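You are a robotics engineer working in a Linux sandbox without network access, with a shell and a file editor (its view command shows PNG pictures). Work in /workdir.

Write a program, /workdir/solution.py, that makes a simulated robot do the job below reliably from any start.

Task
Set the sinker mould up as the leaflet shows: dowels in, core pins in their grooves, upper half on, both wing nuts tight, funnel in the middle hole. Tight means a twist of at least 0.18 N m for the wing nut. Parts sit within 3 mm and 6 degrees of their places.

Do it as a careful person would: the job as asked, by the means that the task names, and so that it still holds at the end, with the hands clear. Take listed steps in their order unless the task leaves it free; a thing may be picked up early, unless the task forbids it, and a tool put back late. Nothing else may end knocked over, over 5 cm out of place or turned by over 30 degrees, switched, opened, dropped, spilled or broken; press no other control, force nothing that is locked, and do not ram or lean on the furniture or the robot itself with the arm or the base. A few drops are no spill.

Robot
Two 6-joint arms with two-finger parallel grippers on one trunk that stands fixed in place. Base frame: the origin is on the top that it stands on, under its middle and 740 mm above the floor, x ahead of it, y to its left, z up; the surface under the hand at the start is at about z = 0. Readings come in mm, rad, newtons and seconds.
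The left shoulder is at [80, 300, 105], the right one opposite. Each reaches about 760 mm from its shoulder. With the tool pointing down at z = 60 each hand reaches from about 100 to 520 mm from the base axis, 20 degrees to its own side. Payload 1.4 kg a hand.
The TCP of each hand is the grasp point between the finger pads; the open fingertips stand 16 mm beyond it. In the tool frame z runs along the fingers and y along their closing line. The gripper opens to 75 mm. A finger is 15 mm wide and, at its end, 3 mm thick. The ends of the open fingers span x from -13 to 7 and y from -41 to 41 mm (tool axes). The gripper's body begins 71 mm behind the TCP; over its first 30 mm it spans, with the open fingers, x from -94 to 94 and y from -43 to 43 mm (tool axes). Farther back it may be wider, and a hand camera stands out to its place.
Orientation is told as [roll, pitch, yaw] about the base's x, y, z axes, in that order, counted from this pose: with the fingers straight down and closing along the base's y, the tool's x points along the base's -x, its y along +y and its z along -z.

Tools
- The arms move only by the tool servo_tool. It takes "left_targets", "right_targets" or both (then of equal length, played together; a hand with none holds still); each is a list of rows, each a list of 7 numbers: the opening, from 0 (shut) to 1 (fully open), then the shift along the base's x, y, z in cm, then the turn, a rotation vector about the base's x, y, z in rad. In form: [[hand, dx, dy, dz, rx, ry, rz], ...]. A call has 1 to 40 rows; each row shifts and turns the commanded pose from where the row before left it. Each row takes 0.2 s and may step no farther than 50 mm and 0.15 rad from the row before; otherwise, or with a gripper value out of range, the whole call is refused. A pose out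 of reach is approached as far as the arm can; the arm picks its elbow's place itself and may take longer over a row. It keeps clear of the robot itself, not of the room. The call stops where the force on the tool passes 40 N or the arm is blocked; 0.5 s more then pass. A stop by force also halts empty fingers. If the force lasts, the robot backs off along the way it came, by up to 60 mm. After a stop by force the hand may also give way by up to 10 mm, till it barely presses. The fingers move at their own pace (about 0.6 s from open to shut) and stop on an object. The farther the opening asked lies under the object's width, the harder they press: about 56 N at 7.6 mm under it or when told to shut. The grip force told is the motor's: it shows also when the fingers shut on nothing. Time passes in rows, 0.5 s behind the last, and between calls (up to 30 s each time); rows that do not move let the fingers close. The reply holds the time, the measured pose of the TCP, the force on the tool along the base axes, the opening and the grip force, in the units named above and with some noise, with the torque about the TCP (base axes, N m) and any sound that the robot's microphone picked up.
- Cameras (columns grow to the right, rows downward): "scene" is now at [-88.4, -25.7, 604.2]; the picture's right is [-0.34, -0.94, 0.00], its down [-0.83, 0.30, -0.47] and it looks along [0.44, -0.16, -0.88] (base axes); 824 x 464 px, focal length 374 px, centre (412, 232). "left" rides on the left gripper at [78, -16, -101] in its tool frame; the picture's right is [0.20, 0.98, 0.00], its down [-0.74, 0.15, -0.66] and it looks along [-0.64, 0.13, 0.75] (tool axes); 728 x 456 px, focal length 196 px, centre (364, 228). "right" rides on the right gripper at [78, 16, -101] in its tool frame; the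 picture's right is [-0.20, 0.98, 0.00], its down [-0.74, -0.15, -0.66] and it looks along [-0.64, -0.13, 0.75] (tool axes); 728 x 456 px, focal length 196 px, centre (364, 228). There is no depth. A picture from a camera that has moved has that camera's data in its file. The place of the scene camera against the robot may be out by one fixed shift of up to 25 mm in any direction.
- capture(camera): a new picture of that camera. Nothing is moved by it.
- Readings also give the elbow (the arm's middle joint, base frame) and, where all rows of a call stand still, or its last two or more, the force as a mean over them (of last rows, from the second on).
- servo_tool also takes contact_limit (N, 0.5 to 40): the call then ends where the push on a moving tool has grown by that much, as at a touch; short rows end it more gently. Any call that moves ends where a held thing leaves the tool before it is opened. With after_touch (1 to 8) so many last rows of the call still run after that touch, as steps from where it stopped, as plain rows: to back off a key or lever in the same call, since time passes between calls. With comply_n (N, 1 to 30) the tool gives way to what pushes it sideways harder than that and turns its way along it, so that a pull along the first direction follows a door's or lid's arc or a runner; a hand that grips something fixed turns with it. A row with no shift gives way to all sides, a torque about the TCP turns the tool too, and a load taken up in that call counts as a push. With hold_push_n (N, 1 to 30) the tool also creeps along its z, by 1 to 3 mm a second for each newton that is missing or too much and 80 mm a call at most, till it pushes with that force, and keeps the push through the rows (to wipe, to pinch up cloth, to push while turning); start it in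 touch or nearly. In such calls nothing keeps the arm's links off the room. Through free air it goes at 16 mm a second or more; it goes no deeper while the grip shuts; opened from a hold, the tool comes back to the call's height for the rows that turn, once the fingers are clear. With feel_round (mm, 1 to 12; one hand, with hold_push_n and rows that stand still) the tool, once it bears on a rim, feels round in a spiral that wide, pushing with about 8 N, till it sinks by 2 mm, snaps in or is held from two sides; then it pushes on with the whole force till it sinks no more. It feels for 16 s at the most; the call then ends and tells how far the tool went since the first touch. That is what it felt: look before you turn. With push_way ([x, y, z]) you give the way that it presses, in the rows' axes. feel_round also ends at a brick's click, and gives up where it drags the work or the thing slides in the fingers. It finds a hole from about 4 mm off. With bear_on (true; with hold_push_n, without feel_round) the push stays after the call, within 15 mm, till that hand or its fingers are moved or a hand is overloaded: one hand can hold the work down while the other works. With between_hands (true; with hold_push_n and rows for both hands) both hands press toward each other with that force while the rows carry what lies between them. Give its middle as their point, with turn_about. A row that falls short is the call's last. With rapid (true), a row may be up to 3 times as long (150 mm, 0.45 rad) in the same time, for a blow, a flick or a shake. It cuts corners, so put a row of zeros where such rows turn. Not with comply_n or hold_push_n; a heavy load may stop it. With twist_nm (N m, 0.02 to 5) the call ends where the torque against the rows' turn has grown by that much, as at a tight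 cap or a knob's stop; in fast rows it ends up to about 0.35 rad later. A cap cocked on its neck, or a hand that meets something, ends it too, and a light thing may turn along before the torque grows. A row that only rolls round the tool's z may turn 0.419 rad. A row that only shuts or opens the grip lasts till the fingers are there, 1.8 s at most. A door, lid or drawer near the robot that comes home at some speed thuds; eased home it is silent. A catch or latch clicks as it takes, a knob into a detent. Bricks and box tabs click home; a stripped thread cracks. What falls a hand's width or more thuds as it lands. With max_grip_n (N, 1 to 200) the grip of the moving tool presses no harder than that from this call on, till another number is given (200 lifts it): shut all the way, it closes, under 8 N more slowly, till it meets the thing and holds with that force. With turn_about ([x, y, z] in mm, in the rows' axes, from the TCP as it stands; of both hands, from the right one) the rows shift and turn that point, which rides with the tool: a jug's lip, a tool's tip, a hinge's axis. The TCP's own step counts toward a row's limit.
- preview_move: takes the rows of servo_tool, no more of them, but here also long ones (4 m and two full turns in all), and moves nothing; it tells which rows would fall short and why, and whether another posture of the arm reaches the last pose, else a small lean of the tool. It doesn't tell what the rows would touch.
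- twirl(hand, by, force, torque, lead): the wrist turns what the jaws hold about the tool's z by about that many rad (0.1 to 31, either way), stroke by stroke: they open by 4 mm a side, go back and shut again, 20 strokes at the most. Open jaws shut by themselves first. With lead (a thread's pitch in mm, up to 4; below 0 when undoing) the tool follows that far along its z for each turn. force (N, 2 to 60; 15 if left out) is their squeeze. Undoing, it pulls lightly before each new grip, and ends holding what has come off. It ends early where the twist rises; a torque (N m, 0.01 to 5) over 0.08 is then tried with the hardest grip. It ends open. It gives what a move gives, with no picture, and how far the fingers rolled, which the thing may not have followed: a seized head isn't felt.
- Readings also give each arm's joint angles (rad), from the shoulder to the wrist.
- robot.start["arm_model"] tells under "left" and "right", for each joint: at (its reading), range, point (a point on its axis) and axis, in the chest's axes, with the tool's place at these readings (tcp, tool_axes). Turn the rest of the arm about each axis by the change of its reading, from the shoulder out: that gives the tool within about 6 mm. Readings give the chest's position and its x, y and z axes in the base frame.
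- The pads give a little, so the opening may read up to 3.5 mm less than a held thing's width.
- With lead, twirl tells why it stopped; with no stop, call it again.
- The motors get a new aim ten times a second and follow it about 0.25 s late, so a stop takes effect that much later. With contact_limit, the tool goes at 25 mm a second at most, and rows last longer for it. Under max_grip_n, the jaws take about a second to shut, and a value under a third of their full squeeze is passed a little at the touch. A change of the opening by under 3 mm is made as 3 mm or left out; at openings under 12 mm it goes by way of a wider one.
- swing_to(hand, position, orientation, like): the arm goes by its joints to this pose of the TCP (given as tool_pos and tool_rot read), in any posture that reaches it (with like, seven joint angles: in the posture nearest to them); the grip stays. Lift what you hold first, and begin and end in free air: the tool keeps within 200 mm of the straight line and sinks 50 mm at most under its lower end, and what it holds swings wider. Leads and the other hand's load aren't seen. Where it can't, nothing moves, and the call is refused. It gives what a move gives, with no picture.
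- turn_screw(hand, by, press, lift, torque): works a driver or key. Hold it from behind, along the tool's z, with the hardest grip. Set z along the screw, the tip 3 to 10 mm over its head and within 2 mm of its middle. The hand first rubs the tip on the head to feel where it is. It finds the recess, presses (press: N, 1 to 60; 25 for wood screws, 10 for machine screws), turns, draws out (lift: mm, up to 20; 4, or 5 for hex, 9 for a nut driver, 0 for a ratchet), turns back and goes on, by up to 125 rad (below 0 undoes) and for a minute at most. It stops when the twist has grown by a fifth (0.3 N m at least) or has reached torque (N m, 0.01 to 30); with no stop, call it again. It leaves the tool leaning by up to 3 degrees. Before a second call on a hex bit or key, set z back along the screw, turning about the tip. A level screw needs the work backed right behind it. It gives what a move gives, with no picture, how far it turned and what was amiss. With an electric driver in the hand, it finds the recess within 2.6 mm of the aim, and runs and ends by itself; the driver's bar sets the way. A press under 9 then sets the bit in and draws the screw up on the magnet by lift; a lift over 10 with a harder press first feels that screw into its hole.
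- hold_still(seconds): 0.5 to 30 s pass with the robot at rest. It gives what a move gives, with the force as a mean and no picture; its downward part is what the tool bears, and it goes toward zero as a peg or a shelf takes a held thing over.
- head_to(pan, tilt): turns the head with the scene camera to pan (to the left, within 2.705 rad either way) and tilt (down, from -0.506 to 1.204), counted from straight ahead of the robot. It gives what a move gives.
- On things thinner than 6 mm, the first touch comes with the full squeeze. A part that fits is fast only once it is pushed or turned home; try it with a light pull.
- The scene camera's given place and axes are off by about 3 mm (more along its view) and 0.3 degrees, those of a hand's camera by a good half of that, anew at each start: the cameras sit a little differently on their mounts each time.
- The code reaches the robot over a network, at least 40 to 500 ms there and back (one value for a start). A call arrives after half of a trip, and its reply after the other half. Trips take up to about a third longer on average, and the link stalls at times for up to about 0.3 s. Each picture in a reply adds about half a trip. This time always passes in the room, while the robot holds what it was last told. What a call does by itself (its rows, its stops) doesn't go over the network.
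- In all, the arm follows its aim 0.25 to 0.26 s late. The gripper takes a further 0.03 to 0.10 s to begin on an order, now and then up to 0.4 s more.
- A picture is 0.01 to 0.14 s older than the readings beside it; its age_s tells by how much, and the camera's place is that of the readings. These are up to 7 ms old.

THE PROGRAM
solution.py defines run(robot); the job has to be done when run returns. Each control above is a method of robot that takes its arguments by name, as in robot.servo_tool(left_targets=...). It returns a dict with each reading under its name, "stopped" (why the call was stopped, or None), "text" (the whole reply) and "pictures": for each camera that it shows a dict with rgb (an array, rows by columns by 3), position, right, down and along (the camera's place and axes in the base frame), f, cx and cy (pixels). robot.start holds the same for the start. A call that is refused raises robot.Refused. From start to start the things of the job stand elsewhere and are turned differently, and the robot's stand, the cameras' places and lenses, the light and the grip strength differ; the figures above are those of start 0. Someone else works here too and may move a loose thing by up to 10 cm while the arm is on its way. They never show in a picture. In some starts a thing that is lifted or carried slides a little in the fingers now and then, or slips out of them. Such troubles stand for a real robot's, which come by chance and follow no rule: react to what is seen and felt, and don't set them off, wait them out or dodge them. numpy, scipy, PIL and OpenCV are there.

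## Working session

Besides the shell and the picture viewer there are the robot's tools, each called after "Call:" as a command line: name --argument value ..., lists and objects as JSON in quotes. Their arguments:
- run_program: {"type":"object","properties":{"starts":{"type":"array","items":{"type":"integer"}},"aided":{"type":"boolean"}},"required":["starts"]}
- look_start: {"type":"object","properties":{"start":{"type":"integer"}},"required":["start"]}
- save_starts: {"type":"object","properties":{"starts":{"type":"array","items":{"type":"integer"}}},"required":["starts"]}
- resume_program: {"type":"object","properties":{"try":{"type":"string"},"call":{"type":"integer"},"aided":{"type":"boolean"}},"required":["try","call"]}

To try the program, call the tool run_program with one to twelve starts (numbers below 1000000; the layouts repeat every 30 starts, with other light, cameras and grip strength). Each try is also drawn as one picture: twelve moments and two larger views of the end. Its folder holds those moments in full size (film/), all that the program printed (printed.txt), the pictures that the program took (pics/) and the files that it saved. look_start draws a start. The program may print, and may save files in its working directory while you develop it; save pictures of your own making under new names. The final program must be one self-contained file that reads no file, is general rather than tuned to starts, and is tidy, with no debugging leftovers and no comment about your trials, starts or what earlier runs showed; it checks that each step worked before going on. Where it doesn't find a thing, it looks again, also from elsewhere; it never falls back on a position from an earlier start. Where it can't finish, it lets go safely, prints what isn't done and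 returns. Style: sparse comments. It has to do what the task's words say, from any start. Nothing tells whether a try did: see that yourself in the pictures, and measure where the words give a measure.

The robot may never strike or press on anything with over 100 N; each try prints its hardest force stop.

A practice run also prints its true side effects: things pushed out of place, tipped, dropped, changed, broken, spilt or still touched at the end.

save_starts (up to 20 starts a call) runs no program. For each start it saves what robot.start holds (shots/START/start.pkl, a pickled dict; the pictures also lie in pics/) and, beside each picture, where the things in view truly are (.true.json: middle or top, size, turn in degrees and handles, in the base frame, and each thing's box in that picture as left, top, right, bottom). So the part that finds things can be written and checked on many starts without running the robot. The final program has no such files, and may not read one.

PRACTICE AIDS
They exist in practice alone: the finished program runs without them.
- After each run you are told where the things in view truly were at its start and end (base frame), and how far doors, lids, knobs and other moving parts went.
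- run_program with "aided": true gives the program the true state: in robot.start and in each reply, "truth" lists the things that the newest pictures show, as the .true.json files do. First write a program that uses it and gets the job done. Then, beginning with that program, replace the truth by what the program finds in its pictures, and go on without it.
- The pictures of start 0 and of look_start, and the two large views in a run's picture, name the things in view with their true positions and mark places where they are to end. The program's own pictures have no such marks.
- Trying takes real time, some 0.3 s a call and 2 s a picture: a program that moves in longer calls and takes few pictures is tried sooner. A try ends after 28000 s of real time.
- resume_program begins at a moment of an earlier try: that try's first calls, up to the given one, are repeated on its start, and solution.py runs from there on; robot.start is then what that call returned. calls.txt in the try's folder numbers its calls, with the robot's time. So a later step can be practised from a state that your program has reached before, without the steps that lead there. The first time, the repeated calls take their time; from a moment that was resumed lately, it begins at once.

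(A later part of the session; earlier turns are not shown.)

```bash
cd /workdir; cat src/h_plan.py src/i_eyes.py
```

```text
# ---------------------------------------------------------------- choosing hands, grips and places to regrip

BACK_OFF, PLAY, FARE = 34.0, 3.0, 4.0
MOULD_SPOTS = [vec(MOULD_X, y, UPPER_TOP) for y in (-32, 32)]
SLANTS = {(DOWEL, True): [0, -6, 6, -12, 12], (NUT, True): [0, -10, 10, -20, 20], (NUT, False): [0, 30],
          (FUNNEL, False): [0, 25, 45]}
PINCH_LEANS = [(degrees(-30, 30, 30), [0]), (degrees(-45, 45, 15), degrees(-12, 12, 12))]


def backed(T, distance=BACK_OFF):
    return T @ pose(p=(0, 0, -distance))


class Station:
    """Where a part is taken or put: its possible poses there, a cost for each, and how far it rises clear."""

    def __init__(self, kind, poses, lift, costs=0.0, rest=None, grips=None, hands=None, alike=None):
        poses, alike = np.reshape(poses, (-1, 4, 4)), kind.alike if alike is None else alike
        self.poses = (poses[:, None] @ alike).reshape(-1, 4, 4)
        self.costs = np.repeat(np.broadcast_to(costs, len(poses)), len(alike))
        self.kind, self.lift, self.rest = kind, lift, poses[0] if rest is None else rest
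        self.grips, self.hands = np.ones(len(kind.grips), bool) if grips is None else grips, hands
        self.final, self.upright = False, 0


def stance_costs(hand, T, width, lift, relief):
    """How awkward it is for the hand to stand at each of these poses with the part; inf where it can't."""
    cost = np.full(len(T), np.inf)
    extremes = grid((7, -7), (-width / 2, width / 2), [14]), grid((-94, 97), (-29, 29), (-62, -97))[[0, 2, 5, 7]]
    k = np.flatnonzero(T[:, 2, 2] < -0.4)
    k = k[relief.headroom(T[k], np.vstack(extremes), [0])[0] > 0.8]
    if not len(k):
        return cost
    margin = np.min([hand.margin(T[k]), hand.margin(shifted(T[k], lift * Z)) + 0.02,
                     hand.margin(backed(T[k])) + 0.04], 0)
    k, margin = k[margin > 0.06], margin[margin > 0.06]
    cloud = hand_cloud(width + 2 * PLAY)
    room = relief.headroom(T[k], cloud, (2, 4, 7, 11, 16))
    keep = room[0] > 0.8
    k, margin, room = k[keep], margin[keep], room[:, keep]
    T, outward = T[k], (T[k, :3, 3] - hand.foot()) * (1, 1, 0)
    on_way = np.minimum(*(relief.headroom(S, cloud[::2], [4])[0] for S in (backed(T), backed(T, BACK_OFF / 2))))
    shoulder = hand.foot() * (1, 1, 0) + 20 * unit(outward) + 90 * Z
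    to_shoulder = norm((apply(T, cloud[cloud[:, 2] < -60][::3]) - shoulder[:, None]) * (1, 1, 0.5)).min(-1)
    reach = 3 * ramp(margin, 0.3, 0.06) ** 2 + ramp(norm(outward), 380, 560) + 5 * ramp(to_shoulder, 88, 68)
    tight = 0.5 * ramp(room[0], 3.5, 0.8) + vec(1.5, 0.6, 0.3) @ (room[1:4] < 0.8)
    tight += 3 * (on_way < 2) + 5 * (room[4] < -60)
    facing_away = ramp(np.sum(unit(T[:, :2, 3]) * -T[:, :2, 0], 1), -0.3, 1)
    cost[k] = reach + tight + 1.5 * np.arccos(np.minimum(-T[:, 2, 2], 1)) ** 2 + 0.25 * facing_away
    return cost


def station_costs(hand, station, relief, wanted=True):
    """For each grip, its least cost at the station and the pose of the part that goes with it."""
    kind = station.kind
    costs, poses = np.full(len(kind.grips), np.inf), np.zeros((len(kind.grips), 4, 4))
    wanted = wanted & (station.hands is None or hand in station.hands)
    for width in np.unique(kind.widths[station.grips & wanted]):
        g = np.flatnonzero(station.grips & wanted & (kind.widths == width))
        T = (station.poses[None] @ kind.grips[g, None]).reshape(-1, 4, 4)
        lean = station.upright * (1 + T[:, 2, 2])
        table = stance_costs(hand, T, width, station.lift, relief) + np.where(lean < 3.5, lean, np.inf)
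        if kind is NUT and abs(station.rest[2, 2]) < 0.3:
            # Leaning toward the camera, the pads cover too little of the low wing tips.
            table += 10 * ramp(-T[:, 2, 0], 0.2, 0.7) ** 2
        table = table.reshape(len(g), -1) + station.costs
        costs[g], poses[g] = table.min(1), station.poses[table.argmin(1)]
    return costs, poses


def free_spots(hands, relief, kind, count=7):
    """Level places with room round them, well within reach and spread out; those for both arms come first."""
    P = grid(np.arange(-210, 131, 10), np.arange(-340, 341, 10), [0])
    P[:, 2] = relief.height(P)
    ring = P[:, None] + lathe((kind.radius - 2, 0), (0, 0), n=10)
    level = np.all([abs(relief.height(ring, radius) - P[:, 2:]) < 0.5 for radius in (0, 11)], (0, 2))
    P = P[level & (P[:, 2] < BOARD_TOP + 1) & (norm(P - hands[0].base[:3, 3]) > 190)]
    reach = np.array([norm((P - hand.foot())[:, :2]) for hand in hands])
    around = P[:, None] + lathe((50, 0), (80, 0), (110, 0), n=12)
    merit = np.sum(ramp(reach, 450, 380) * ramp(reach, 190, 260), 0) + 0.3 * (P[:, 2] > 1)
    merit -= np.mean(np.minimum(relief.height(around, 16) - P[:, 2:], 70).clip(0), 1) / 25 + norm(P[:, :2]) / 1000
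    spots = []
    while len(spots) < count and len(P):
        spots.append(P[merit.argmax()])
        merit = merit - 1.2 * ramp(norm(P - spots[-1]), 170, 30)
    return spots


def stopovers(hands, relief, kind):
    """Stations where the part may be set down and taken anew. Let go a little aslant, some parts settle."""
    out, spots = [], free_spots(hands, relief, kind, 6 if kind is NUT else 4)
    if kind is NUT:
        spots += [spot for spot in MOULD_SPOTS if abs(relief.height(spot, 16) - spot[2]) < 2]
    alike = kind.alike[abs(kind.alike[:, 1, 1]) > 0.999]
    for rest in kind.rests[:2]:
        upright = abs(rest[2, 2]) > 0.99
        slants = np.radians(SLANTS.get((kind, upright), [0]))
        axis = unit(np.cross(rest[2, :3], Z)) if not upright else Y if kind.round else X
        spins = circle(24) if kind.round and upright else [0]
        turns = [pose(about(Z, spin) @ about(axis, slant)) for spin in spins for slant in slants]
        costs = np.tile((6 if kind is DOWEL else 2.5) * abs(slants), len(spins)) + (kind is FUNNEL) * upright
        for spot in spots:
            for yaw in circle(12)[:1 if kind.round and upright else 6 if upright else 12]:
                T = shifted(pose(about(Z, yaw)) @ rest, spot)
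                poses = [grounded(kind, T @ turn, relief) for turn in turns]
                out.append((Station(kind, poses, 20, costs, T, alike=alike),
                            Station(kind, T, 20, alike=None if upright else alike)))
    return out


class Move:
    """One hand takes a part from one pose with one grip and puts it in another at a station."""

    def __init__(self, cost, hand, g, start, end, station, lift):
        self.cost, self.hand, self.start, self.end, self.station, self.lift = cost, hand, start, end, station, lift
        self.grip, self.width = station.kind.grips[g], station.kind.widths[g]


def prospects(hands, relief, goal):
    """The stopovers, each with the cost of going on from there to the goal."""
    kind, nodes = goal.kind, stopovers(hands, relief, goal.kind)
    ahead = np.array([station_costs(hand, goal, relief)[0] for hand in hands])
    for depth in range(3):
        onward = np.array([np.min([station_costs(hand, regrip, relief, np.isfinite(a))[0] + a + kind.costs + FARE
                                   for hand, a in zip(hands, ahead)]) for _, regrip in nodes])
        for k in np.argsort(onward)[:30 * (depth < 2)]:
            ahead = np.minimum(ahead, [station_costs(hand, nodes[k][0], relief)[0] + onward[k] for hand in hands])
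    return [(put, cost) for (put, _), cost in zip(nodes, onward) if np.isfinite(cost)]


def allowed(hands, move, T):
    """Whether the robot lets the hand come to a pose next to a column, and a little nearer."""
    hand, nearer = move.hand, shifted(T, 3 * unit(to_column(hands, T)))
    path = [hand.solve(S) for S in (backed(T), T, nearer, shifted(T, move.lift * Z))]
    return hand.clears([np.r_[path[0][0], RAISED, path[0][5]]] + path, min((move.width + 10) / 75, 1))


def cheapest(hands, relief, start, ends, shunned):
    """The cheapest move to one of the (station, further cost) pairs, or None. shunned lists tool poses that failed."""
    kind, moves, barred = start.kind, [], []
    for hand in hands:
        taking, starts = station_costs(hand, start, relief)
        for T in shunned:
            taking += 2.5 * (norm((starts @ kind.grips - T)[:, :3, :3].reshape(-1, 9)) < 0.4)
        least, best = np.full(len(taking), np.inf), {}
        for station, further in ends if np.isfinite(taking).any() else ():
            putting, poses = station_costs(hand, station, relief, np.isfinite(taking))
            costs = taking + putting + kind.costs + FARE + further + norm((poses - starts)[:, :3, 3]) / 300
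            best.update({g: (poses[g], station) for g in np.flatnonzero(costs < least)})
            least = np.minimum(least, costs)
        moves += [Move(least[g], hand, g, starts[g], *end, start.lift) for g, end in best.items()]
    for move in sorted(moves, key=lambda move: move.cost):
        T = move.start @ move.grip
        if not any(hand is move.hand and norm((S - T)[:3, :3].ravel()) < 0.1 for hand, S in barred):
            if not cramped(hands, move.start) or allowed(hands, move, T):
                return move
            barred.append((move.hand, T))
    return None


def plan(hands, relief, T, goal, shunned):
    """The first move on the cheapest way from pose T to the goal station, or None."""
    start = Station(goal.kind, levelled(goal.kind, T, relief), 40 if goal.kind is UPPER else 20)
    move = cheapest(hands, relief, start, [(goal, 0)], shunned)
    if move and move.cost < 2 * FARE + 1.5:
        return move
    stops = prospects(hands, relief, goal)
    move = cheapest(hands, relief, start, [(goal, 0)] + stops, shunned)
    failures = sum(norm((S - T)[:3, 3]) < 35 for S in shunned)
    if goal.kind is not UPPER and stops and (move is None or failures > 1):
        return fetch(hands, relief, goal.kind, T, stops, shunned) or move
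    return move


def pinched(kind, T, leans):
    """A stand-in for the kind whose grips are all the ways to pinch it as it lies at T, at these pitches and rolls."""
    P, holds = np.vstack([skin(piece, 1.3) for piece in kind.pieces]) @ T[:3, :3].T, []
    xs, zs = np.arange(-20, 21, 2.0), np.arange(-20, 5, 2.0)
    places = grid(xs, [0], zs)
    for yaw, pitch, roll in grid(circle(24), *leans):
        R = hand_pose((0, 0, 0), yaw, pitch)[:3, :3] @ about(X, roll)
        Q = np.float32(P @ R)
        x, z = Q[:, 0] - np.float32(xs[:, None, None]), Q[:, 2] - np.float32(zs[:, None])
        between = (z < 15) & (x < FINGER_FRONT) & (x > np.interp(-z, -FINGER[:, 0], FINGER[:, 2]))
        reach = np.array([np.where(between, s * Q[:, 1], -50).max(-1) for s in (1, -1)])
        touch = [between & (s * Q[:, 1] > side[..., None] - 0.5) for s, side in zip((1, -1), reach)]
        a, b = (np.float32(t) @ Q / np.maximum(t.sum(-1), 1)[..., None] for t in touch)
        skew = norm((a - b)[..., ::2]) / np.maximum(reach.sum(0), 1)
        near = np.ones((3, 3), np.uint8)
        most, least = (np.array([f(side, near) for side in reach]) for f in (cv2.dilate, cv2.erode))
        cost = 25 * cv2.dilate(skew, near) ** 2 + (reach - least).max(0) ** 2 / 2 + norm((a + b)[..., ::2]) / 20
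        for k in np.flatnonzero((cost < 6) & (least.sum(0) > 2.5) & (most.sum(0) < 60)):
            high, low = most.reshape(2, -1)[:, k]
            grip = pose(T[:3, :3].T @ R) @ pose(p=places[k] + (high - low) / 2 * Y)
            holds.append((grip, 2 * np.ceil((high + low) / 2), cost.flat[k]))
    if not holds:
        return None
    other = copy.copy(kind)
    other.grips, other.widths, other.costs = (np.array(column) for column in zip(*holds))
    other.alike = np.eye(4)[None]
    return other


def fetch(hands, relief, kind, T, stops, shunned):
    """A move that only brings the part out to a stopover, as it lies."""
    poses, costs = [], []
    for station, onward in stops:
        M = (station.rest @ kind.alike @ inv(T))[:, :3, :3]
        turns = about(Z, np.arctan2(M[:, 1, 0] - M[:, 0, 1], M[:, 0, 0] + M[:, 1, 1]))
        unlike = norm((M - turns).reshape(-1, 9))
        if station.rest[2, 3] < MOULD_TOP:
            S = pose(turns[unlike.argmin()] @ T[:3, :3], station.rest[:3, 3])
            poses.append(shifted(grounded(kind, S, relief), 1.2 * Z))
            costs.append(onward + 5 * unlike.min())
    best, moves = np.argsort(costs)[:16], []
    for leans in PINCH_LEANS:
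        other = pinched(kind, T, leans)
        if other and poses:
            end = Station(other, np.array(poses)[best], 20, np.array(costs)[best])
            moves.append(cheapest(hands, relief, Station(other, T, 20), [(end, 0)], shunned))
            if moves[-1] and moves[-1].cost < 22:
                break
    return min(filter(None, moves), key=lambda move: move.cost, default=None)


def levelled(kind, T, relief):
    """A lying wing nut is gripped as if its wings were level, though it may have rolled a little."""
    if kind is NUT and abs(T[2, 2]) < 0.25 and abs(T[2, 0]) < 0.5:
        axis = unit(T[:3, 2] * (1, 1, 0))
        flat = pose(np.c_[np.cross(Z, axis), Z, axis], T[:3, 3] * (1, 1, 0) + (relief.height(T[:3, 3]) + 7.8) * Z)
        if abs(flat[2, 3] - T[2, 3]) < 2.5:
            return flat
    if kind.round and abs(T[2, 2]) < 0.95:
        return T @ pose(about(Z, np.arctan2(T[2, 1], T[2, 0])))
    return T


def free_yaws(hand, stud):
    """The headings that the hand can take above a stud."""
    yaws = np.arctan2(*(stud - hand.foot())[1::-1]) + degrees(-180, 180, 5)
    return yaws[hand.margin(hand_pose((*stud[:2], STUD_TOP + 30), yaws)) > 0.05]


def turners(hands, stud):
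    """The hands that can give a wing nut half a turn on this stud."""
    counts = [len(free_yaws(hand, stud)) for hand in hands]
    return [hand for hand, count in zip(hands, counts) if count >= min(42, max(counts))]


def goal_station(hands, kind, T):
    """The station at which a part that belongs at T is let go."""
    if kind is DOWEL:
        station = Station(kind, shifted(T, 3 * Z), 20, rest=T)
    elif kind is NUT:
        square = (kind.grips[:, 2, 2] < -0.999) & (kind.costs == 0)
        station = Station(kind, pose(about(Z, circle(24)[:12]), (*T[:2, 3], STUD_TOP + 10.5)), 12, rest=T, grips=square,
                          hands=turners(hands, T[:3, 3]))
    else:
        station = Station(kind, shifted(T, -2 * X if kind is PIN else -Z), 40 if kind is UPPER else 20, rest=T)
    station.final, station.upright = True, 5 if kind is PIN else 35
    return station


# ---------------------------------------------------------------- finding the parts and keeping track of them

FIRST_LOOKS = [(-40, 130, -0.6), (-60, 70, -1.7), (-60, 150, 0.6), (90, 130, 0), (60, 60, -0.9),
               (-40, -130, 0.6), (-60, -70, 1.7), (-60, -150, -0.6), (-130, -230, 0), (30, -260, 0), (110, -110, 0.6)]
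MORE_LOOKS = [(x, y, turn) for x in (-170, -50, 70, 150) for y in (-340, -230, -120, 0, 120, 230, 340)
              for turn in (-0.8, 0.8)]


class Lost(Trouble):
    pass


class Missed(Trouble):
    pass


class Gone(Trouble):
    pass


def differs(kind, A, B):
    turn = norm(rotvec(A @ kind.alike @ inv(B))).min()
    return norm((A - B)[:3, 3]) > 3 or turn > 0.3


class Eyes:
    def __init__(self, bench):
        self.bench = bench

    def glance(self, point, distance, heading=None, earlier=()):
        """A picture of the point by whichever hand is better placed, or None."""
        bench = self.bench
        for hand in sorted(bench.hands, key=lambda hand: norm(hand.foot() - point) - 80 * (not hand.parked)):
            T = bench.viewpoint(hand, point, distance, heading, earlier)
            if T is not None:
                try:
                    hand.opening = 1.0
                    bench.travel(hand, T)
                except Trouble:
                    continue
                return bench.look(hand)
        return None

    def candidates(self, kind, views):
        """Poses of parts of this kind that are not yet known, best first."""
        solids, relief, found = self.bench.backdrop(), self.bench.relief(), []
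        cells = grid(np.arange(-270, 330, 3), np.arange(-450, 450, 3), [0])
        unexplained = [masked(view, kind, solids) for view in views]
        for spot in hot_spots(unexplained, kind, relief, cells, len(SEATS[kind]) + 4):
            centre = spot + (relief.height(spot) + 12) * Z
            near = sorted((view for view in views if view.shows(centre)),
                          key=lambda view: norm(view.T[:3, 3] - centre) / view.f)[:3]
            if near and centre[2] < 110:
                found.append(locate([masked(view, kind, solids, centre) for view in near], kind, spot, relief))
        found = sorted((row for row in found if row[0] > 0.3), key=lambda row: -row[0])
        return [T for k, (_, T) in enumerate(found) if all(norm(T[:3, 3] - S[:3, 3]) > 11 for _, S in found[:k])]

    def clear_views(self, part, views):
        solids = self.bench.backdrop([part])
        return [masked(view, part.kind, solids, part.mark) for view in views]

    def place(self, part, spot, likely):
        """The score and pose that suit the part's views best. A pin in the closed mould can only slide lengthwise."""
        views = self.clear_views(part, part.views)
        if part.groove is None:
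            return locate(views, part.kind, spot, self.bench.relief([part]), likely)
        T = slid(views, part.groove)
        return agreement(views, PIN, T), shifted(part.groove, (T - part.groove)[0, 3] * X)

    def examine(self, part):
        """Look at a part closely from two sides and place it anew. False if it isn't there."""
        part.views, score, spot, likely = [], 0, part.mark, [part.T]
        for _ in range(3):
            view = self.glance(part.mark, 45, None, part.views)
            if view is None or not view.shows(part.mark):
                continue
            part.views.append(view)
            score, T = self.place(part, spot, likely)
            note('examine', part, score, T)
            if score > 0.4:
                spot = apply(T, part.kind.mark)
            if len(part.views) > 1 and not 0.3 < score < 0.68:
                break
        if len(part.views) < 2 or score < part.kind.sure:
            return False
        part.T = T
        return True

    def refresh(self, part, view):
        """Refine a part's pose with one more picture; it must still be there. No doubt is raised twice."""
        kind, views = part.kind, self.clear_views(part, part.views[-2:] + [view])
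        T = fit(views, kind, part.T, (2, 2, 0.5, 0.02, 0.02, 0.1))
        last = agreement(views[-1:], kind, T)
        note('refresh', part, last, T)
        grazing = unit(view.T[:3, 3] - part.place)[2] < 0.4
        if last < (0.12 if grazing else 0.3) or norm(T[:3, 3] - part.place) > 4:
            if part.doubted is not None and not differs(kind, part.doubted, part.T):
                return
            part.doubted = part.T
            raise Lost('the %s is not where it was' % kind.name)
        part.T = T
        if last < 0.7 and not grazing:
            score, other = locate(views, kind, part.mark, self.bench.relief([part]))
            if score > agreement(views, kind, T) + 0.08 and differs(kind, T, other):
                part.T = other
                raise Lost('the %s does not lie as it seemed to' % kind.name)

    def apparent(self, part, view):
        """How far the part seems shifted in this picture, as far as that may be believed."""
        T = fit(self.clear_views(part, [view]), part.kind, part.T, (1.5, 1.5, 1.5, 0.01, 0.01, 0.01))
        doubt = max(view.doubt, 1.2 * (part.kind is NUT))
        return (T[:3, 3] - part.place) * doubt ** 2 / (doubt ** 2 + 0.4)

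    def confirm(self, part, views):
        """Whether the views show the part just where it was last seen; a covered pin, well in its groove."""
        views = self.clear_views(part, views)
        T = slid(views, part.T) if part.kind is PIN else fit(views, part.kind, part.T, NEAR)
        note('confirm', part, agreement(views, part.kind, T), T, (T[:3, 3] - part.place).round(1))
        off = (T - part.T)[:3, 3] * (1, 1, 0.6) if part.groove is None else (T - part.groove)[:3, 3] * (0.6, 0.3, 0.2)
        return agreement(views, part.kind, T) > part.kind.sure and norm(off) < 1.2

    def find_again(self, part):
        self.bench.parts.remove(part)
        if not self.search(part.kind, part.place):
            raise Gone('the %s cannot be found' % part.kind.name)
        self.bench.parts[-1].handled = part.handled

    def adopt(self, kind, views):
        """Add what the views show of the missing parts of a kind, where a close look bears it out."""
        bench = self.bench
        for T in self.candidates(kind, views)[:len(SEATS[kind]) + 2]:
            if len(bench.every(kind)) < len(SEATS[kind]):
                bench.parts.append(Part(kind, T))
                if not self.examine(bench.parts[-1]):
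                    bench.parts.pop()
        return len(bench.every(kind)) == len(SEATS[kind])

    def search(self, kind, near=vec(0, -200, 0)):
        """Look round from well above, first near the given place, till all parts of the kind are known."""
        looks = sorted(MORE_LOOKS, key=lambda look: norm(vec(*look[:2]) - near[:2]))
        looks = [(*near[:2], -0.8), (*near[:2], 0.8)] + looks[::2] + looks[1::2]
        self.bench.clearance = 42
        for k in range(0, len(looks), 3):
            views = [self.glance(vec(x, y, 0), 125, heading) for x, y, heading in looks[k:k + 3]]
            found = self.adopt(kind, [view for view in views if view is not None] + [self.bench.overview()])
            if found:
                break
        self.bench.clearance = CLEARANCE
        return found

    def survey(self):
        bench = self.bench
        bench.find_leaflet(bench.overview())
        for hand in bench.hands:
            pictures = [bench.robot.capture(camera=hand.side)['pictures'][hand.side] for _ in range(2)]
            hand.find_mount([(picture, hand.gap) for picture in pictures])
        bench.parts = [Part(kind, T) for kind, poses in STORED.items() for T in poses]
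        views = [self.glance(vec(x, y, 0), 125, heading) for x, y, heading in FIRST_LOOKS]
        bench.find_feet()
        views = [view for view in views if view is not None] + [bench.overview()]
        for kind in (FUNNEL, NUT, DOWEL):
            if not self.adopt(kind, views):
                self.search(kind)
```

```bash
cd /workdir; cat src/j_skill.py src/k_job.py
```

```text
# ---------------------------------------------------------------- handling one part

ENTRY = {DOWEL: 9, UPPER: 33, FUNNEL: 12}
HOPS = np.vstack([0 * Z, 0 * Z, lathe((2.4, 0), n=6)[[0, 3, 1, 4, 2, 5]], 0 * Z, lathe((4.4, 0), n=10)])
TWIST, PITCH, NUT_OPENING = 0.27, 1.25, 62


def squared(kind, held, width):
    """The pose in the hand that a part takes once the flat pads have closed on it."""
    grips = inv(kind.grips[kind.widths == width][:, None]) @ inv(kind.alike)
    lines = np.unique(grips[..., 1, :].reshape(-1, 4).round(3), axis=0)
    line = lines[(lines[:, :3] @ held[1, :3]).argmax()]
    if kind.round and abs(line[2]) < 0.5:
        line = np.r_[unit(held[1, :3] * (1, 1, 0)), 0]
    turn = swing(held[:3, :3] @ line[:3], Y)
    return pose(turn @ held[:3, :3], vec(held[0, 3], line[3], held[2, 3]))


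def yaw_of(T, near):
    return near + wrap(np.arctan2(-T[0, 1], T[1, 1]) - near)


class Carry:
    """A part on its way in a hand."""

    def __init__(self, eyes, part, move):
        self.eyes, self.bench, self.part, self.move = eyes, eyes.bench, part, move
        self.hand, self.kind, self.held = move.hand, move.station.kind, None

    @property
    def T(self):
        return self.hand.T @ self.held

    def holding(self):
        return self.held is not None and self.hand.gap > max(self.gap - 4, 0.4 * self.gap)

    def look(self):
        if not self.holding():
            raise Lost('the %s slipped out of the fingers' % self.kind.name)
        view = self.bench.look(self.hand, [apply(self.held, piece) for piece in self.kind.pieces], True)
        mark(self)
        return view

    def play(self, T, most=9):
        """The widest opening of the fingers that has room at this pose."""
        relief = self.bench.relief([self.part], BARE_COLUMN)
        for play in range(most, 3, -1):
            gap = min(self.move.width + 2 * play, 75)
            if relief.headroom(np.array([T, backed(T, 15)]), hand_cloud(gap), [4]).min() > 0.8:
                return gap
        return self.move.width + 2 * PLAY

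    def close_in(self):
        """Bring the open fingers round the part and check by eye that it lies between them. Gives its pose."""
        bench, hand, part, move = self.bench, self.hand, self.part, self.move
        relief = bench.relief([part], BARE_COLUMN)
        grip = inv(levelled(self.kind, part.T, relief)) @ move.start @ move.grip
        low = self.kind in (NUT, DOWEL) and abs(part.T[2, 2]) < 0.7
        hand.opening = self.play(move.start @ move.grip, 5 if low else 9) / 75
        bench.travel(hand, backed(move.start @ move.grip))
        view = bench.look(hand)
        self.eyes.refresh(part, view)
        flat = levelled(self.kind, part.T, relief)
        target = flat @ grip
        if low and self.kind is NUT:
            roll = 0.6 * gap_to(flat, part.T)[3:]
            target = nudged(flat, np.r_[20 * norm(roll) * Z - 1.7 * flat[:3, 2], roll]) @ grip
        shift = self.eyes.apparent(part, view)
        hand.straight(backed(shifted(target, shift), 22))
        for _ in range(3):
            hand.glide(shifted(target, shift), target[:3, 2], 15, 1.5, 1)
            room = relief.headroom(shifted(hand.T, -shift)[None], hand_cloud(hand.gap), [0])[0, 0]
            lower = np.clip(room, 0, 4.5) * low
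            if lower:
                hand.sink(lower + (4 if self.kind is NUT else 1.5))
            shift = self.eyes.apparent(part, bench.look(hand))
            miss = apply(inv(shifted(target, shift - lower / 2 * Z)), hand.T[:3, 3])
            say('#%d' % SPY.n, 'at grip %.1f' % room, 'miss', miss.round(1), 'shift', shift.round(1), 'roll %.0f' % np.degrees(np.arcsin(part.T[2, 0])))
            if abs(miss[1]) < (1.1 if low else 2) and norm(miss) < 3.5 or norm(miss) > 12:
                break
        if norm(miss) > 6 or low and abs(miss[1]) > 2.8:
            raise Missed('the hand does not get to the %s' % self.kind.name)
        return shifted(flat, shift)

    def take(self):
        hand, part, move = self.hand, self.part, self.move
        T = self.close_in()
        before = hand.T
        hand.grip(0, self.kind.force)
        state('shut %d' % move.width, hand, before)
        if abs(hand.gap + 1.5 - move.width) > 3 if self.kind is part.kind else hand.gap < 0.8:
            raise Missed('the fingers closed to %.0f mm on the %s' % (hand.gap, self.kind.name))
        self.held, self.gap = squared(self.kind, inv(hand.T) @ T, move.width), hand.gap
        self.origin = self.T
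        self.look()
        part.T = None
        hand.straight(shifted(hand.T, move.lift * Z))
        if self.T[2, 3] - self.origin[2, 3] < 5 < move.lift and cramped(self.bench.hands, hand.T):
            hand.withdraw(BACK_OFF)
        self.look()
        note('lifted', part, 0, self.T, self.held[:3, 3])

    def bring(self, T):
        self.bench.travel(self.hand, T @ inv(self.held), load=[apply(self.held, self.kind.cloud)])
        self.look()
        note('brought', self.part, 0, self.T)

    def aligned(self, end):
        """Of the poses that look the same as this one, the one that keeps the hand nearest to the planned pose."""
        options = end @ self.kind.alike
        return options[norm((options @ inv(self.held) - end @ self.move.grip)[:, :3, :3].reshape(-1, 9)).argmin()]

    def aim(self, T):
        """Come down to T, look, and come down again if that shows the part to be off."""
        for _ in range(2):
            self.hand.glide(T @ inv(self.held), -Z)
            self.look()
            note('hover', self.part, 0, self.T, (self.T - T)[:3, 3].round(1))
            if norm((self.T - T)[:2, 3]) < 0.95:
                return
        self.hand.glide(T @ inv(self.held), -Z)

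    def insert(self, end, entry, least=4.5):
        """Lower the part to its end pose; entry is how far above that it meets the rim. If it does, try beside."""
        hand = self.hand
        for k, offset in enumerate(HOPS):
            hover = shifted(end, offset + (entry + 3) * Z)
            self.aim(hover) if k < 2 else hand.glide(hover @ inv(self.held), -Z)
            hand.sink(self.T[2, 3] - end[2, 3] - max(entry - 9, 0))
            state('sunk' + ' AGAIN' * bool(k), hand, end @ inv(self.held))
            if not self.holding():
                raise Lost('the %s slipped out of the fingers' % self.kind.name)
            left = self.T[2, 3] - end[2, 3]
            if self.kind is DOWEL and entry + 4 < left < entry + 12:
                # Meeting the rim this early, it has slid down in the fingers.
                self.held = inv(hand.T) @ shifted(self.T, (entry + 1 - left) * Z)
            if left < entry - least:
                if entry > 9:
                    hand.sink(entry - 9)
                self.look()
                note('in', self.part, 0, self.T)
                return
            hand.sink(-14)
        raise Trouble('the %s does not go in' % self.kind.name)

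    def lay(self, end):
        self.hand.glide(shifted(end, 5 * Z) @ inv(self.held), -Z)
        self.hand.sink(self.T[2, 3] - end[2, 3] + 1)
        state('laid', self.hand, end @ inv(self.held))
        self.look()
        note('laid', self.part, 0, self.T)

    def slide_home(self, x):
        """Push a pin along its groove till the ferrule nears the mould."""
        for _ in range(4):
            left = x - self.T[0, 3]
            if left > 0:
                self.hand.straight(shifted(self.hand.T, max(min(left + 1.2, 3), left - 1) * X), 1.5)
                note('pushed', self.part, 0, self.T, self.hand.force)

    def start_thread(self, point):
        """Set the nut on its stud and give it the first half turn."""
        middle = free_yaws(self.hand, point).mean()

        def nut(yaw, z):
            R = hand_pose((0, 0, 0), yaw)[:3, :3] @ self.held[:3, :3]
            return pose(swing(R[:, 2], Z) @ R, (*point[:2], z))

        self.bring(nut(middle + np.pi / 2, point[2] + 16))
        self.insert(nut(middle + np.pi / 2, point[2] - 9), 9, 3.5)
        z = self.T[2, 3]
        self.hand.through([nut(yaw, z) @ inv(self.held) for yaw in middle + degrees(83, -90, -7.5)], twist_nm=0.2)
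        state('turned', self.hand)

    def put(self):
        kind, final, end = self.kind, self.move.station.final, self.aligned(self.move.end)
        if final and kind is NUT:
            self.start_thread(end[:3, 3])
        elif final and kind in ENTRY:
            self.bring(shifted(end, (ENTRY[kind] + 16) * Z))
            self.insert(end, ENTRY[kind])
        else:
            if self.move.lift:
                self.bring(shifted(end, 16 * Z))
                self.lay(end)
            if final:
                self.slide_home(self.move.station.rest[0, 3] + 1.4)
        self.release()

    def release(self):
        hand = self.hand
        self.part.T, self.held = self.T, None
        hand.grip(max(self.play(hand.T), hand.gap + 4))
        hand.withdraw(BACK_OFF)

    def put_back(self):
        """Set the part down where it came from or on a free spot, or else right here."""
        hand, relief = self.hand, self.bench.relief()
        hand.sink(-25)
        ends = np.array([self.origin] + [grounded(self.kind, pose(R, spot), relief)
                                         for R in about(Z, circle(12)) @ self.origin[:3, :3]
                                         for spot in free_spots([hand], relief, self.kind, 4)])
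        costs = stance_costs(hand, ends @ inv(self.held), self.move.width, 20, relief) + np.sign(np.arange(len(ends)))
        for k in np.argsort(costs)[:min(np.isfinite(costs).sum(), 5)]:
            try:
                self.bring(shifted(ends[k], 16 * Z))
            except NoWay:
                continue
            return self.lay(ends[k])
        room = relief.headroom(hand.T[None], np.vstack([hand_cloud(hand.gap), apply(self.held, self.kind.cloud)]), [2])
        return hand.sink(max(room[0, 0], 0))

    def give_up(self):
        """Put down what is still held, let go and draw the hand back."""
        if self.holding() and self.move.lift:
            self.part.T = None
            try:
                self.put_back()
            except Trouble as trouble:
                print('Setback: %s.' % trouble)
        if self.held is not None:
            self.release()
        else:
            self.hand.grip(max(self.play(self.hand.T), self.hand.gap + 4))
            self.hand.withdraw(25)


class Tightening:
    """Runs a wing nut down its stud by half turns, holding it at the wing tips."""

    def __init__(self, eyes, part, seat):
        self.eyes, self.bench, self.part, self.seat = eyes, eyes.bench, part, seat[:3, 3]
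        self.hand = min(turners(self.bench.hands, self.seat), key=lambda hand: norm(hand.foot() - self.seat))
        self.middle, self.drag = free_yaws(self.hand, self.seat).mean(), None

    def over(self, yaw, rise=0.0):
        return hand_pose((*self.seat[:2], self.part.place[2] + 11 + rise), yaw)

    def wings(self):
        """The yaw at which the pads meet the wing tips, with a long stroke ahead and the wings leading a little."""
        yaw = np.arctan2(self.part.T[1, 0], self.part.T[0, 0]) + np.pi / 2 + 0.07
        return self.middle + 0.4 + wrap(yaw - self.middle - 0.4, np.pi)

    def yaw(self):
        return yaw_of(self.hand.T, self.middle)

    def arc(self, yaw, rise=0.0):
        return [self.over(a, rise) for a in np.linspace(self.yaw(), yaw, int(abs(yaw - self.yaw()) / 0.125) + 2)]

    def turn_to(self, yaw, **options):
        """Turn with the nut. The stud holds the hand in place, so correcting its place would only strain the arm."""
        start, *poses = self.arc(yaw)
        self.hand.through(poses, start, **options)

    def take_hold(self):
        hand, part = self.hand, self.part
        hand.through(self.arc(self.wings(), 9))
        views = self.eyes.clear_views(part, [self.bench.look(hand)])
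        T = fit(views, NUT, part.T, THREADED)
        if agreement(views, NUT, T) < 0.65:
            T = max((fit(views, NUT, part.T @ pose(about(Z, yaw)), THREADED) for yaw in degrees(0, 165, 15)),
                    key=lambda T: agreement(views, NUT, T))
        note('stroke', part, agreement(views, NUT, T), T, np.degrees(gap_to(part.T, T)[5]).round(1))
        if agreement(views, NUT, T) < 0.45:
            raise Lost('the wing nut is not as expected on its stud')
        part.T = pose(swing(T[:3, 2], Z) @ T[:3, :3], (*self.seat[:2], max(T[2, 3], self.seat[2])))
        for _ in range(3):
            hand.through(self.arc(self.wings(), 9)[1:-1] + [self.over(self.wings())])
            miss = (hand.T - self.over(0))[:3, 3]
            say('hold', miss.round(1))
            if norm(miss[:2]) < 3 and abs(miss[2]) < 3:
                break
        hand.grip(0, 200)
        if abs(hand.gap - 37.7) > 2.5:
            raise Missed('the fingers closed to %.0f mm on the wing nut' % hand.gap)

    def stroke(self):
        """Turn as far as the wrist goes. True once the nut is tight. The arm's drag is measured while it runs free."""
        hand, end, start = self.hand, self.middle - np.pi / 2, self.yaw()
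        height, readings, twists = self.part.place[2] - self.seat[2], [], [0.0, 0.0]
        measuring = self.drag is None and height > 3
        if height > 1.5 and not measuring:
            self.turn_to(end, twist_nm=0.15)
        while len(readings) < 40 and self.yaw() > end + 0.12 and hand.gap > 33:
            self.turn_to(max(self.yaw() - (0.2 if twists[-1] < 0.08 else 0.08), end), rest=2)
            readings.append((self.yaw(), hand.torque[2]))
            twists.append(hand.torque[2] - (0.08 if self.drag is None else np.polyval(self.drag, self.yaw())))
            if min(twists[-1], twists[-2] + 0.05) > TWIST:
                break
        if readings: say('twists', np.array([t for _, t in readings]), hand.gap, hand.force)
        tight = max(min(b, a + 0.05) for a, b in zip(twists, twists[1:])) > TWIST - 0.05 * (hand.gap <= 33)
        if measuring and len(readings) > 8 and not tight:
            self.drag = np.polyfit(*zip(*readings), 2)
        turned = start - self.yaw()
        state('stroke end', hand, self.over(self.yaw()))
        self.part.T = nudged(self.part.T, np.r_[-PITCH * turned / (2 * np.pi) * Z, -turned * Z])
        hand.grip(NUT_OPENING)
        state('opened', hand, self.over(self.yaw()))
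        return tight

    def run(self):
        hand = self.hand
        hand.opening = NUT_OPENING / 75
        self.bench.travel(hand, backed(self.over(self.wings())))
        self.eyes.refresh(self.part, self.bench.look(hand))
        try:
            for _ in range(24):
                self.take_hold()
                if self.stroke():
                    return
            raise Trouble('the wing nut does not get tight')
        finally:
            if hand.gap < 50:
                hand.grip(NUT_OPENING)
            hand.withdraw(BACK_OFF)


# ---------------------------------------------------------------- the job

STEPS = [(kind, seat) for kind in (DOWEL, PIN, UPPER, NUT, FUNNEL) for seat in SEATS[kind]]
CLOSING = len(SEATS[DOWEL] + SEATS[PIN])
FAULTS = (Trouble, ArithmeticError, LookupError, ValueError, cv2.error)


def seated(part, seat):
    """Whether a part sits at this seat; a wing nut may still be high on its stud."""
    kind, off = part.kind, part.place - seat[:3, 3]
    options = seat @ kind.alike
    if kind is UPPER:
        turn = norm(rotvec(options @ inv(part.T))).min()
    else:
        turn = np.arccos(np.minimum(options[:, :3, 2] @ part.T[:3, 2], 1)).min()
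    if seat is UPPER_REST:
        return norm(off) < 10 and turn < 0.1
    if kind is NUT:
        return norm(off[:2]) < 2.5 and off[2] < 12 and turn < 0.2
    return norm(off * (1, 1, 0.7)) < 2.2 and turn < (0.03 if kind is UPPER else 0.085)


def grooved(part, seat):
    """Whether a pin lies in this seat's groove, though not far enough in."""
    off = part.place - seat[:3, 3]
    return part.kind is PIN and -25 < off[0] < 0 and norm(off[1:] * (1, 0.6)) < 2.2 and part.T[0, 2] > 0.99


class Job:
    def __init__(self, robot):
        self.bench = Bench(robot)
        self.eyes = Eyes(self.bench)
        self.filled = [None] * len(STEPS)

    def first_move(self, part, seat, shunned):
        hands, relief = self.bench.hands, self.bench.relief([part])
        goal = goal_station(hands, part.kind, seat)
        if grooved(part, seat):
            return cheapest(hands, relief, Station(PIN, levelled(PIN, part.T, relief), 0), [(goal, 0)], shunned)
        if part.kind is PIN and self.filled[CLOSING]:
            raise Trouble('a core pin has left its groove in the closed mould')
        if not cramped(hands, part.T):
            return plan(hands, relief, part.T, goal, shunned)
        for hand in hands:
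            if not hand.parked:
                self.bench.park(hand)
        move = plan(hands, relief, part.T, goal, shunned)
        if move and move.cost < 20:
            return move
        closer = plan(hands, self.bench.relief([part], BARE_COLUMN), part.T, goal, shunned)
        return closer if closer and (move is None or closer.cost + 2 < move.cost) else move

    def next_part(self, kind, seat, shunned):
        """A loose part of the kind, freshly looked at, and the first move for it; no move if it is at the seat."""
        bench = self.bench
        if all(part.done for part in bench.every(kind)) and not self.eyes.search(kind):
            raise Gone('the %s cannot be found' % kind.name)
        loose = [part for part in bench.every(kind) if not part.done]
        for part in sorted(loose, key=lambda part: (not part.handled, norm(part.place - seat[:3, 3]))):
            unsure = part.handled or kind is NUT or not part.views
            if unsure and not (self.eyes.examine(part) or part.handled and self.eyes.examine(part)):
                self.eyes.find_again(part)
                raise Lost('the %s was not where it had been' % kind.name)
            if seated(part, seat):
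                return part, None
            move = self.first_move(part, seat, shunned)
            if move:
                return part, move
            part.views, part.refusals = [], part.refusals + 1
        raise NoWay('no grip reaches the %s' % kind.name)

    def fill(self, kind, seat):
        """Bring a part of this kind to the seat, by as many moves as it takes.

        If the upper half does not get on at the first go, it is cleared away and None is given: what lies under it
        has to be checked first.
        """
        shunned, setbacks, moves = [], 0, 0
        while moves < (3 if kind is UPPER else 20):
            carry = None
            try:
                part, move = self.next_part(kind, seat, shunned)
                part.handled = True
                if move and moves and seat is UPPER_SEAT:
                    if abs(part.place[0] - MOULD_X) < 90:
                        self.fill(UPPER, UPPER_REST).done = False
                    return None
                if move:
                    say('PLAN', kind.name, '%.1f' % move.cost, move.hand.side, move.width, show(move.start @ move.grip), '->', show(move.end @ move.grip), move.station.final)
                    carry = Carry(self.eyes, part, move)
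                    carry.take()
                    moves += 1
                    carry.put()
                    shunned = []
                    continue
                if kind is NUT and not part.tight:
                    Tightening(self.eyes, part, seat).run()
                    part.tight = True
                    continue
                if kind is NUT and part.place[2] > seat[2, 3] + 2.5:
                    part.tight = False
                    raise Trouble('the wing nut is stuck above its seat')
                part.done, part.views = True, []
                return part
            except FAULTS as trouble:
                print('Setback: %s.' % trouble)
                setbacks += 1
                if carry:
                    shunned.append(move.start @ move.grip)
                    carry.give_up()
                if setbacks > 18 or isinstance(trouble, Gone):
                    raise
        raise Trouble('the %s does not stay in its place' % kind.name)

    def review(self):
        """Look over what is in place and could still move; what has shifted counts as not done. True if nothing has."""
        views, count, closed = [], self.filled.count(None), self.filled[CLOSING]
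        for _ in range(2):
            views += [view for view in [self.eyes.glance(vec(MOULD_X - 15, 0, MOULD_TOP), 90, None, views)] if view]
        for k, (part, (kind, seat)) in enumerate(zip(self.filled, STEPS)):
            if part and not (closed and kind in (DOWEL, UPPER)):
                part.groove = seat if closed and kind is PIN else None
                part.done = self.eyes.confirm(part, views) or (self.eyes.examine(part) and seated(part, seat))
                if not part.done:
                    self.filled[k], part.tight = None, False
        return self.filled.count(None) == count

    def reopen(self):
        """Take the upper half off again, so that what belongs under it can be put right."""
        self.filled[CLOSING].done, self.filled[CLOSING] = False, None
        for part in self.bench.every(PIN):
            part.groove = None
        self.fill(UPPER, UPPER_REST).done = False

    def run(self):
        self.eyes.survey()
        tries = [0] * len(STEPS)
        while not (all(self.filled) and self.review()):
            k = self.filled.index(None)
            if k < CLOSING and self.filled[CLOSING] and not any(self.filled[CLOSING + 1:]):
                self.reopen()
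            elif k not in (CLOSING, CLOSING + 1) or self.review():
                tries[k] += 1
                if tries[k] > 4:
                    raise Trouble('the %s does not stay in its place' % STEPS[k][0].name)
                self.filled[k] = self.fill(*STEPS[k])

    def finish(self):
        for hand in self.bench.hands:
            try:
                hand.grip(75)
                self.bench.park(hand)
            except Trouble as trouble:
                print('The %s hand is not parked: %s.' % (hand.side, trouble))


def run(robot):
    job = None
    try:
        job = Job(robot)
        job.run()
    except FAULTS as trouble:
        print('Cannot go on: %s.' % trouble)
    if job:
        job.finish()
    left = [kind.name for k, (kind, _) in enumerate(STEPS) if not (job and job.filled[k])]
    print('Not done: %s.' % ', '.join(left) if left else 'The mould is set up.')
```

```bash
cd /workdir; cat t_18.py; cat t_391.py; cat mk.sh final.py dev_common.py f.sh; ls runs | tail -30
```

```text
exec(open('t_rb.py').read().rsplit('if __name__',1)[0])
Hand.clears=lambda s,p,o:True
latest[18]='049_start348'
def both(B,p,seat):
    o=[]
    for col in (70,42):
        t0=time.time(); m=plan(B.hands,B.relief([p],col),p.T,goal_station(B.hands,p.kind,seat),())
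        o.append('NONE' if m is None else '%.1f %s%s %s > %s (%ds)'%(m.cost,m.hand.side[0],m.width,show(m.start@m.grip),m.end[:2,3].round(),time.time()-t0))
    return ' || '.join(o)
if sys.argv[1]=='0':
    B,b=scene(18); B.parts=[p for p in B.parts if p.kind in (NUT,FUNNEL)]+[Part(UPPER,UPPER_REST)]
    for T in (pose(p=(-163,-179,14)),shifted(pose(about(Z,1.0))@DOWEL.rests[1],(-174,-195,0)),shifted(pose(about(Z,-.56))@DOWEL.rests[1],(-174,-195,0))):
        p=Part(DOWEL,T); B.parts.append(p)
        for d in [(0,0),(3,9),(-3,-9)]:
            setbase(B,b,d); print(d,both(B,p,SEATS[DOWEL][1]),flush=True)
        B.parts.pop()
else:
    for l in (1,3,17,18,20):
        B,b=scene(l); setbase(B,b,(0,0))
        for p in B.every(NUT):
            if cramped(B.hands,p.T): print(l,both(B,p,SEATS[NUT][1]),flush=True)
from lib import *
import json
d='runs/053_start391/pics/'
base=pose(p=(-290,0,0))
E,BX=board_edges()+mould_edges()+upper_edges().moved(UPPER_SEAT),[s for s,_ in fixtures()]
for n in (391,397,427,433,438,443,477,483,488):
    f=glob.glob(d+'%03d_*.json'%n)[0]
    pic=json.load(open(f));pic['rgb']=cv2.imread(f[:-4]+'png')[:,:,::-1].copy()
    v=View(pic,base@camera_pose(pic))
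    cam=pose(Rotation.from_matrix(np.c_[(0.2,0.98,0),(-0.74,0.15,-0.66),(-0.64,0.13,0.75)]).as_matrix(),(78,-16,-101))
    rd=inv(base)@v.T@inv(cam)
    v.hide_hand(v.T@inv(cam),28)
    g,s,_=search(v,E,BX,18,0.05)
    T=inv(base)@v.T@inv(cam)
    print(n,g,s,'read',rd[:3,3].round(0),'true',T[:3,3].round(0),'tips',apply(T,[(7,15,16),(7,-15,16)]).round(0).tolist())
#!/bin/bash
cd /workdir; cat src/[a-y]_*.py "$@" > solution.py; python3 -m py_compile solution.py
import glob,re,sys
src=''.join(open(f).read() for f in sorted(glob.glob('/workdir/src/[a-y]_*.py')))
drop=re.compile(r'^\s*(note\(|state\(|say\(|mark\(self\)|if readings: say\(|view\.fit = |view\.jump = |before = hand\.T$)')
out='\n'.join(l for l in src.split('\n') if not drop.match(l))
for a,b in [("self.T, self.tool, self.maps, self.whole = T, None, {}, self","self.T, self.maps, self.whole = T, {}, self"),
            ("        self.tool, self.gap = tool, gap\n",""),
            ("view.T, view.tool = self.T @ self.mount, self.T","view.T = self.T @ self.mount")]:
    assert out.count(a)==1,a
    out=out.replace(a,b)
open(sys.argv[1] if len(sys.argv)>1 else '/workdir/solution.py','w').write(out)
compile(out,'solution.py','exec')


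import pickle, time, builtins
OUT = []
PROFILE = False
cv2.setNumThreads(1)
CAP = 1700
def say(*a):
    OUT.append(' '.join(str(x) for x in a))
def print(*a):
    import sys, traceback
    if sys.exc_info()[1] is not None and not isinstance(sys.exc_info()[1], Trouble): builtins.print(traceback.format_exc()[-700:])
    say(*a); builtins.print('#%d' % SPY.n, *a)
np.set_printoptions(precision=2, suppress=True, linewidth=170)
DEG = vec(1, 1, 1, 57.3, 57.3, 57.3)
LOG = []
NAMES = {'funnel': 'pouring funnel', 'wing nut': 'wing nut', 'dowel': 'steel dowel', 'core pin': 'core pin', 'upper half': 'upper mould half'}
class Spy:
    def __init__(self, robot):
        self.r, self.start, self.Refused, self.truth, self.n = robot, robot.start, robot.Refused, robot.start.get('truth', []), 0
        b = [t for t in self.truth if t['name'] == 'casting board']
        self.b = vec(*b[0]['centre'][:2], 0) if b else np.zeros(3)
    def __getattr__(self, name):
        def call(**kw):
            self.n += 1
            if self.n > CAP: raise RuntimeError('cap')
            r = getattr(self.r, name)(**kw)
            if name == 'preview_move':
                self.n += 0
                if 'fall short' in r['text']: say('   #%d' % self.n, 'PREVIEW', r['text'][:4], r['text'].split('short: ')[1][:75])
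            elif name == 'capture': self.truth = r.get('truth', [])
            else:
                for l in r['text'].split('\n'):
                    if 'out of reach' in l: say('   #%d' % self.n, 'REACH', l[:10], l[-90:])
                if r.get('stopped') or 'sound' in r['text'].lower() or 'heard' in r['text'].lower(): say('   #%d' % self.n, name, 'STOP', r.get('stopped'), [l for l in r['text'].split('\n') if 'sound' in l.lower() or 'heard' in l.lower()])
            return r
        return call
    def true(self, kind, p):
        c = [t for t in self.truth if t['name'] == NAMES[kind.name]]
        if not c: return None
        t = min(c, key=lambda t: norm(vec(*t['centre']) - self.b - p))
        return vec(*t['centre']) - self.b, t['tilt'], t['yaw']
SPY = None
def spy(robot):
    global SPY
    SPY = Spy(robot)
    return SPY
def flush():
    with open('log.pkl', 'ab') as f:
        while LOG: pickle.dump(LOG.pop(0), f)
def keep(view, tag='', **kw):
    flush()
    ok, jpg = cv2.imencode('.png', view.picture['rgb'])
    LOG.append(dict(pic=dict(view.picture, rgb=None), png=jpg, T=view.T, tool=view.tool, gap=getattr(view, 'gap', 0), tag=tag, n=SPY.n,
                    truth=[dict(t, centre=vec(*t['centre']) - SPY.b) for t in SPY.truth],
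                    gains=view.rgb.sum((0, 1)) / view.picture['rgb'].sum((0, 1)), hidden=np.packbits(view.hidden > 0), **kw))
_look, _over = Bench.look, Bench.overview
def look(self, hand, *a, **k):
    v = _look(self, hand, *a, **k); keep(v, hand.side, parts=[(p.kind.name, p.T) for p in self.parts], fit=v.fit, jump=v.jump)
    if norm(v.jump[:3]) > 3 and len(hand.sightings) > 4 or v.doubt > 1.9: say('#%d' % SPY.n, 'JUMP', hand.side, (v.jump * DEG).round(1), v.fit, '%.1f' % v.doubt)
    return v
def over(self):
    v = _over(self); keep(v, 'scene', base=self.base, leaflet=self.leaflet); return v
Bench.look, Bench.overview = look, over
def tilt(T): return np.degrees(np.arccos(np.clip(T[2, 2], -1, 1)))
def note(what, part, score=0, T=None, *more):
    if T is None: return say('#%d' % SPY.n, what, part.kind.name, 'none')
    t = SPY.true(part.kind, T[:3, 3])
    say('#%d' % SPY.n, what, part.kind.name, '%.2f' % score, T[:3, 3].round(1), 't%.0f' % tilt(T), '' if t is None else '| err %s t%s' % ((T[:3, 3] - t[0]).round(1), t[1]), *more)
def save():
    flush(); open('notes.txt', 'w').write('\n'.join(OUT) + '\n')
def state(tag, h, T=None):
    say('#%d' % SPY.n, tag, h.side[0], h.T[:3, 3].round(1) if T is None else (gap_to(T, h.T) * DEG).round(1), 'F', h.force.round(1), 'M', h.torque, 'gap', h.gap)
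def show(T):
    return '%d,%d,%d y%d p%d r%d' % (*T[:3, 3], np.degrees(np.arctan2(-T[0, 1], T[1, 1])), np.degrees(np.arcsin(-T[2, 0])), np.degrees(np.arcsin(T[2, 1])))
def mark(c):
    LOG[-1].update(held=c.held, kind=c.kind.name, carry=id(c), width=c.move.width)
_run = run
def run(robot):
    robot = spy(robot)
    import cProfile, pstats, resource
    pr = cProfile.Profile(time.process_time) if PROFILE else None
    try:
        pr.runcall(_run, robot) if pr else _run(robot)
    except Exception:
        import traceback; t = traceback.format_exc(); print('cap' if t.endswith('cap\n') else t[-600:])
    finally:
        say('RSS', resource.getrusage(0).ru_maxrss // 1000, 'CPU', int(time.process_time()))
        if pr: pr.dump_stats('prof.out')
        save()
f () 
{ 
    awk -v a=$2 -v b=$3 '{ if (match($0,/#[0-9]+/)) n=substr($0,RSTART+1,RLENGTH-1)+0; if (n>=a && n<=b) print }' runs/$1/notes.txt | grep -v "JUMP\|twists" | sed 's/  */ /g; s/\[ /[/g; s/wing nut/nut/' | cut -c1-${4:-135}
}
047_start350
048_start348
049_start348
050_start348
050_start361
050_start363
050_start377
050_start378
051_start381
051_start382
051_start383
051_start384
051_start385
051_start386
051_start387
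052_start381
052_start382
052_start385
052_start386
053_start388
053_start389
053_start390
053_start391
053_start392
053_start393
053_start394
054_start391
055_start391
056_start391
057_start391
```

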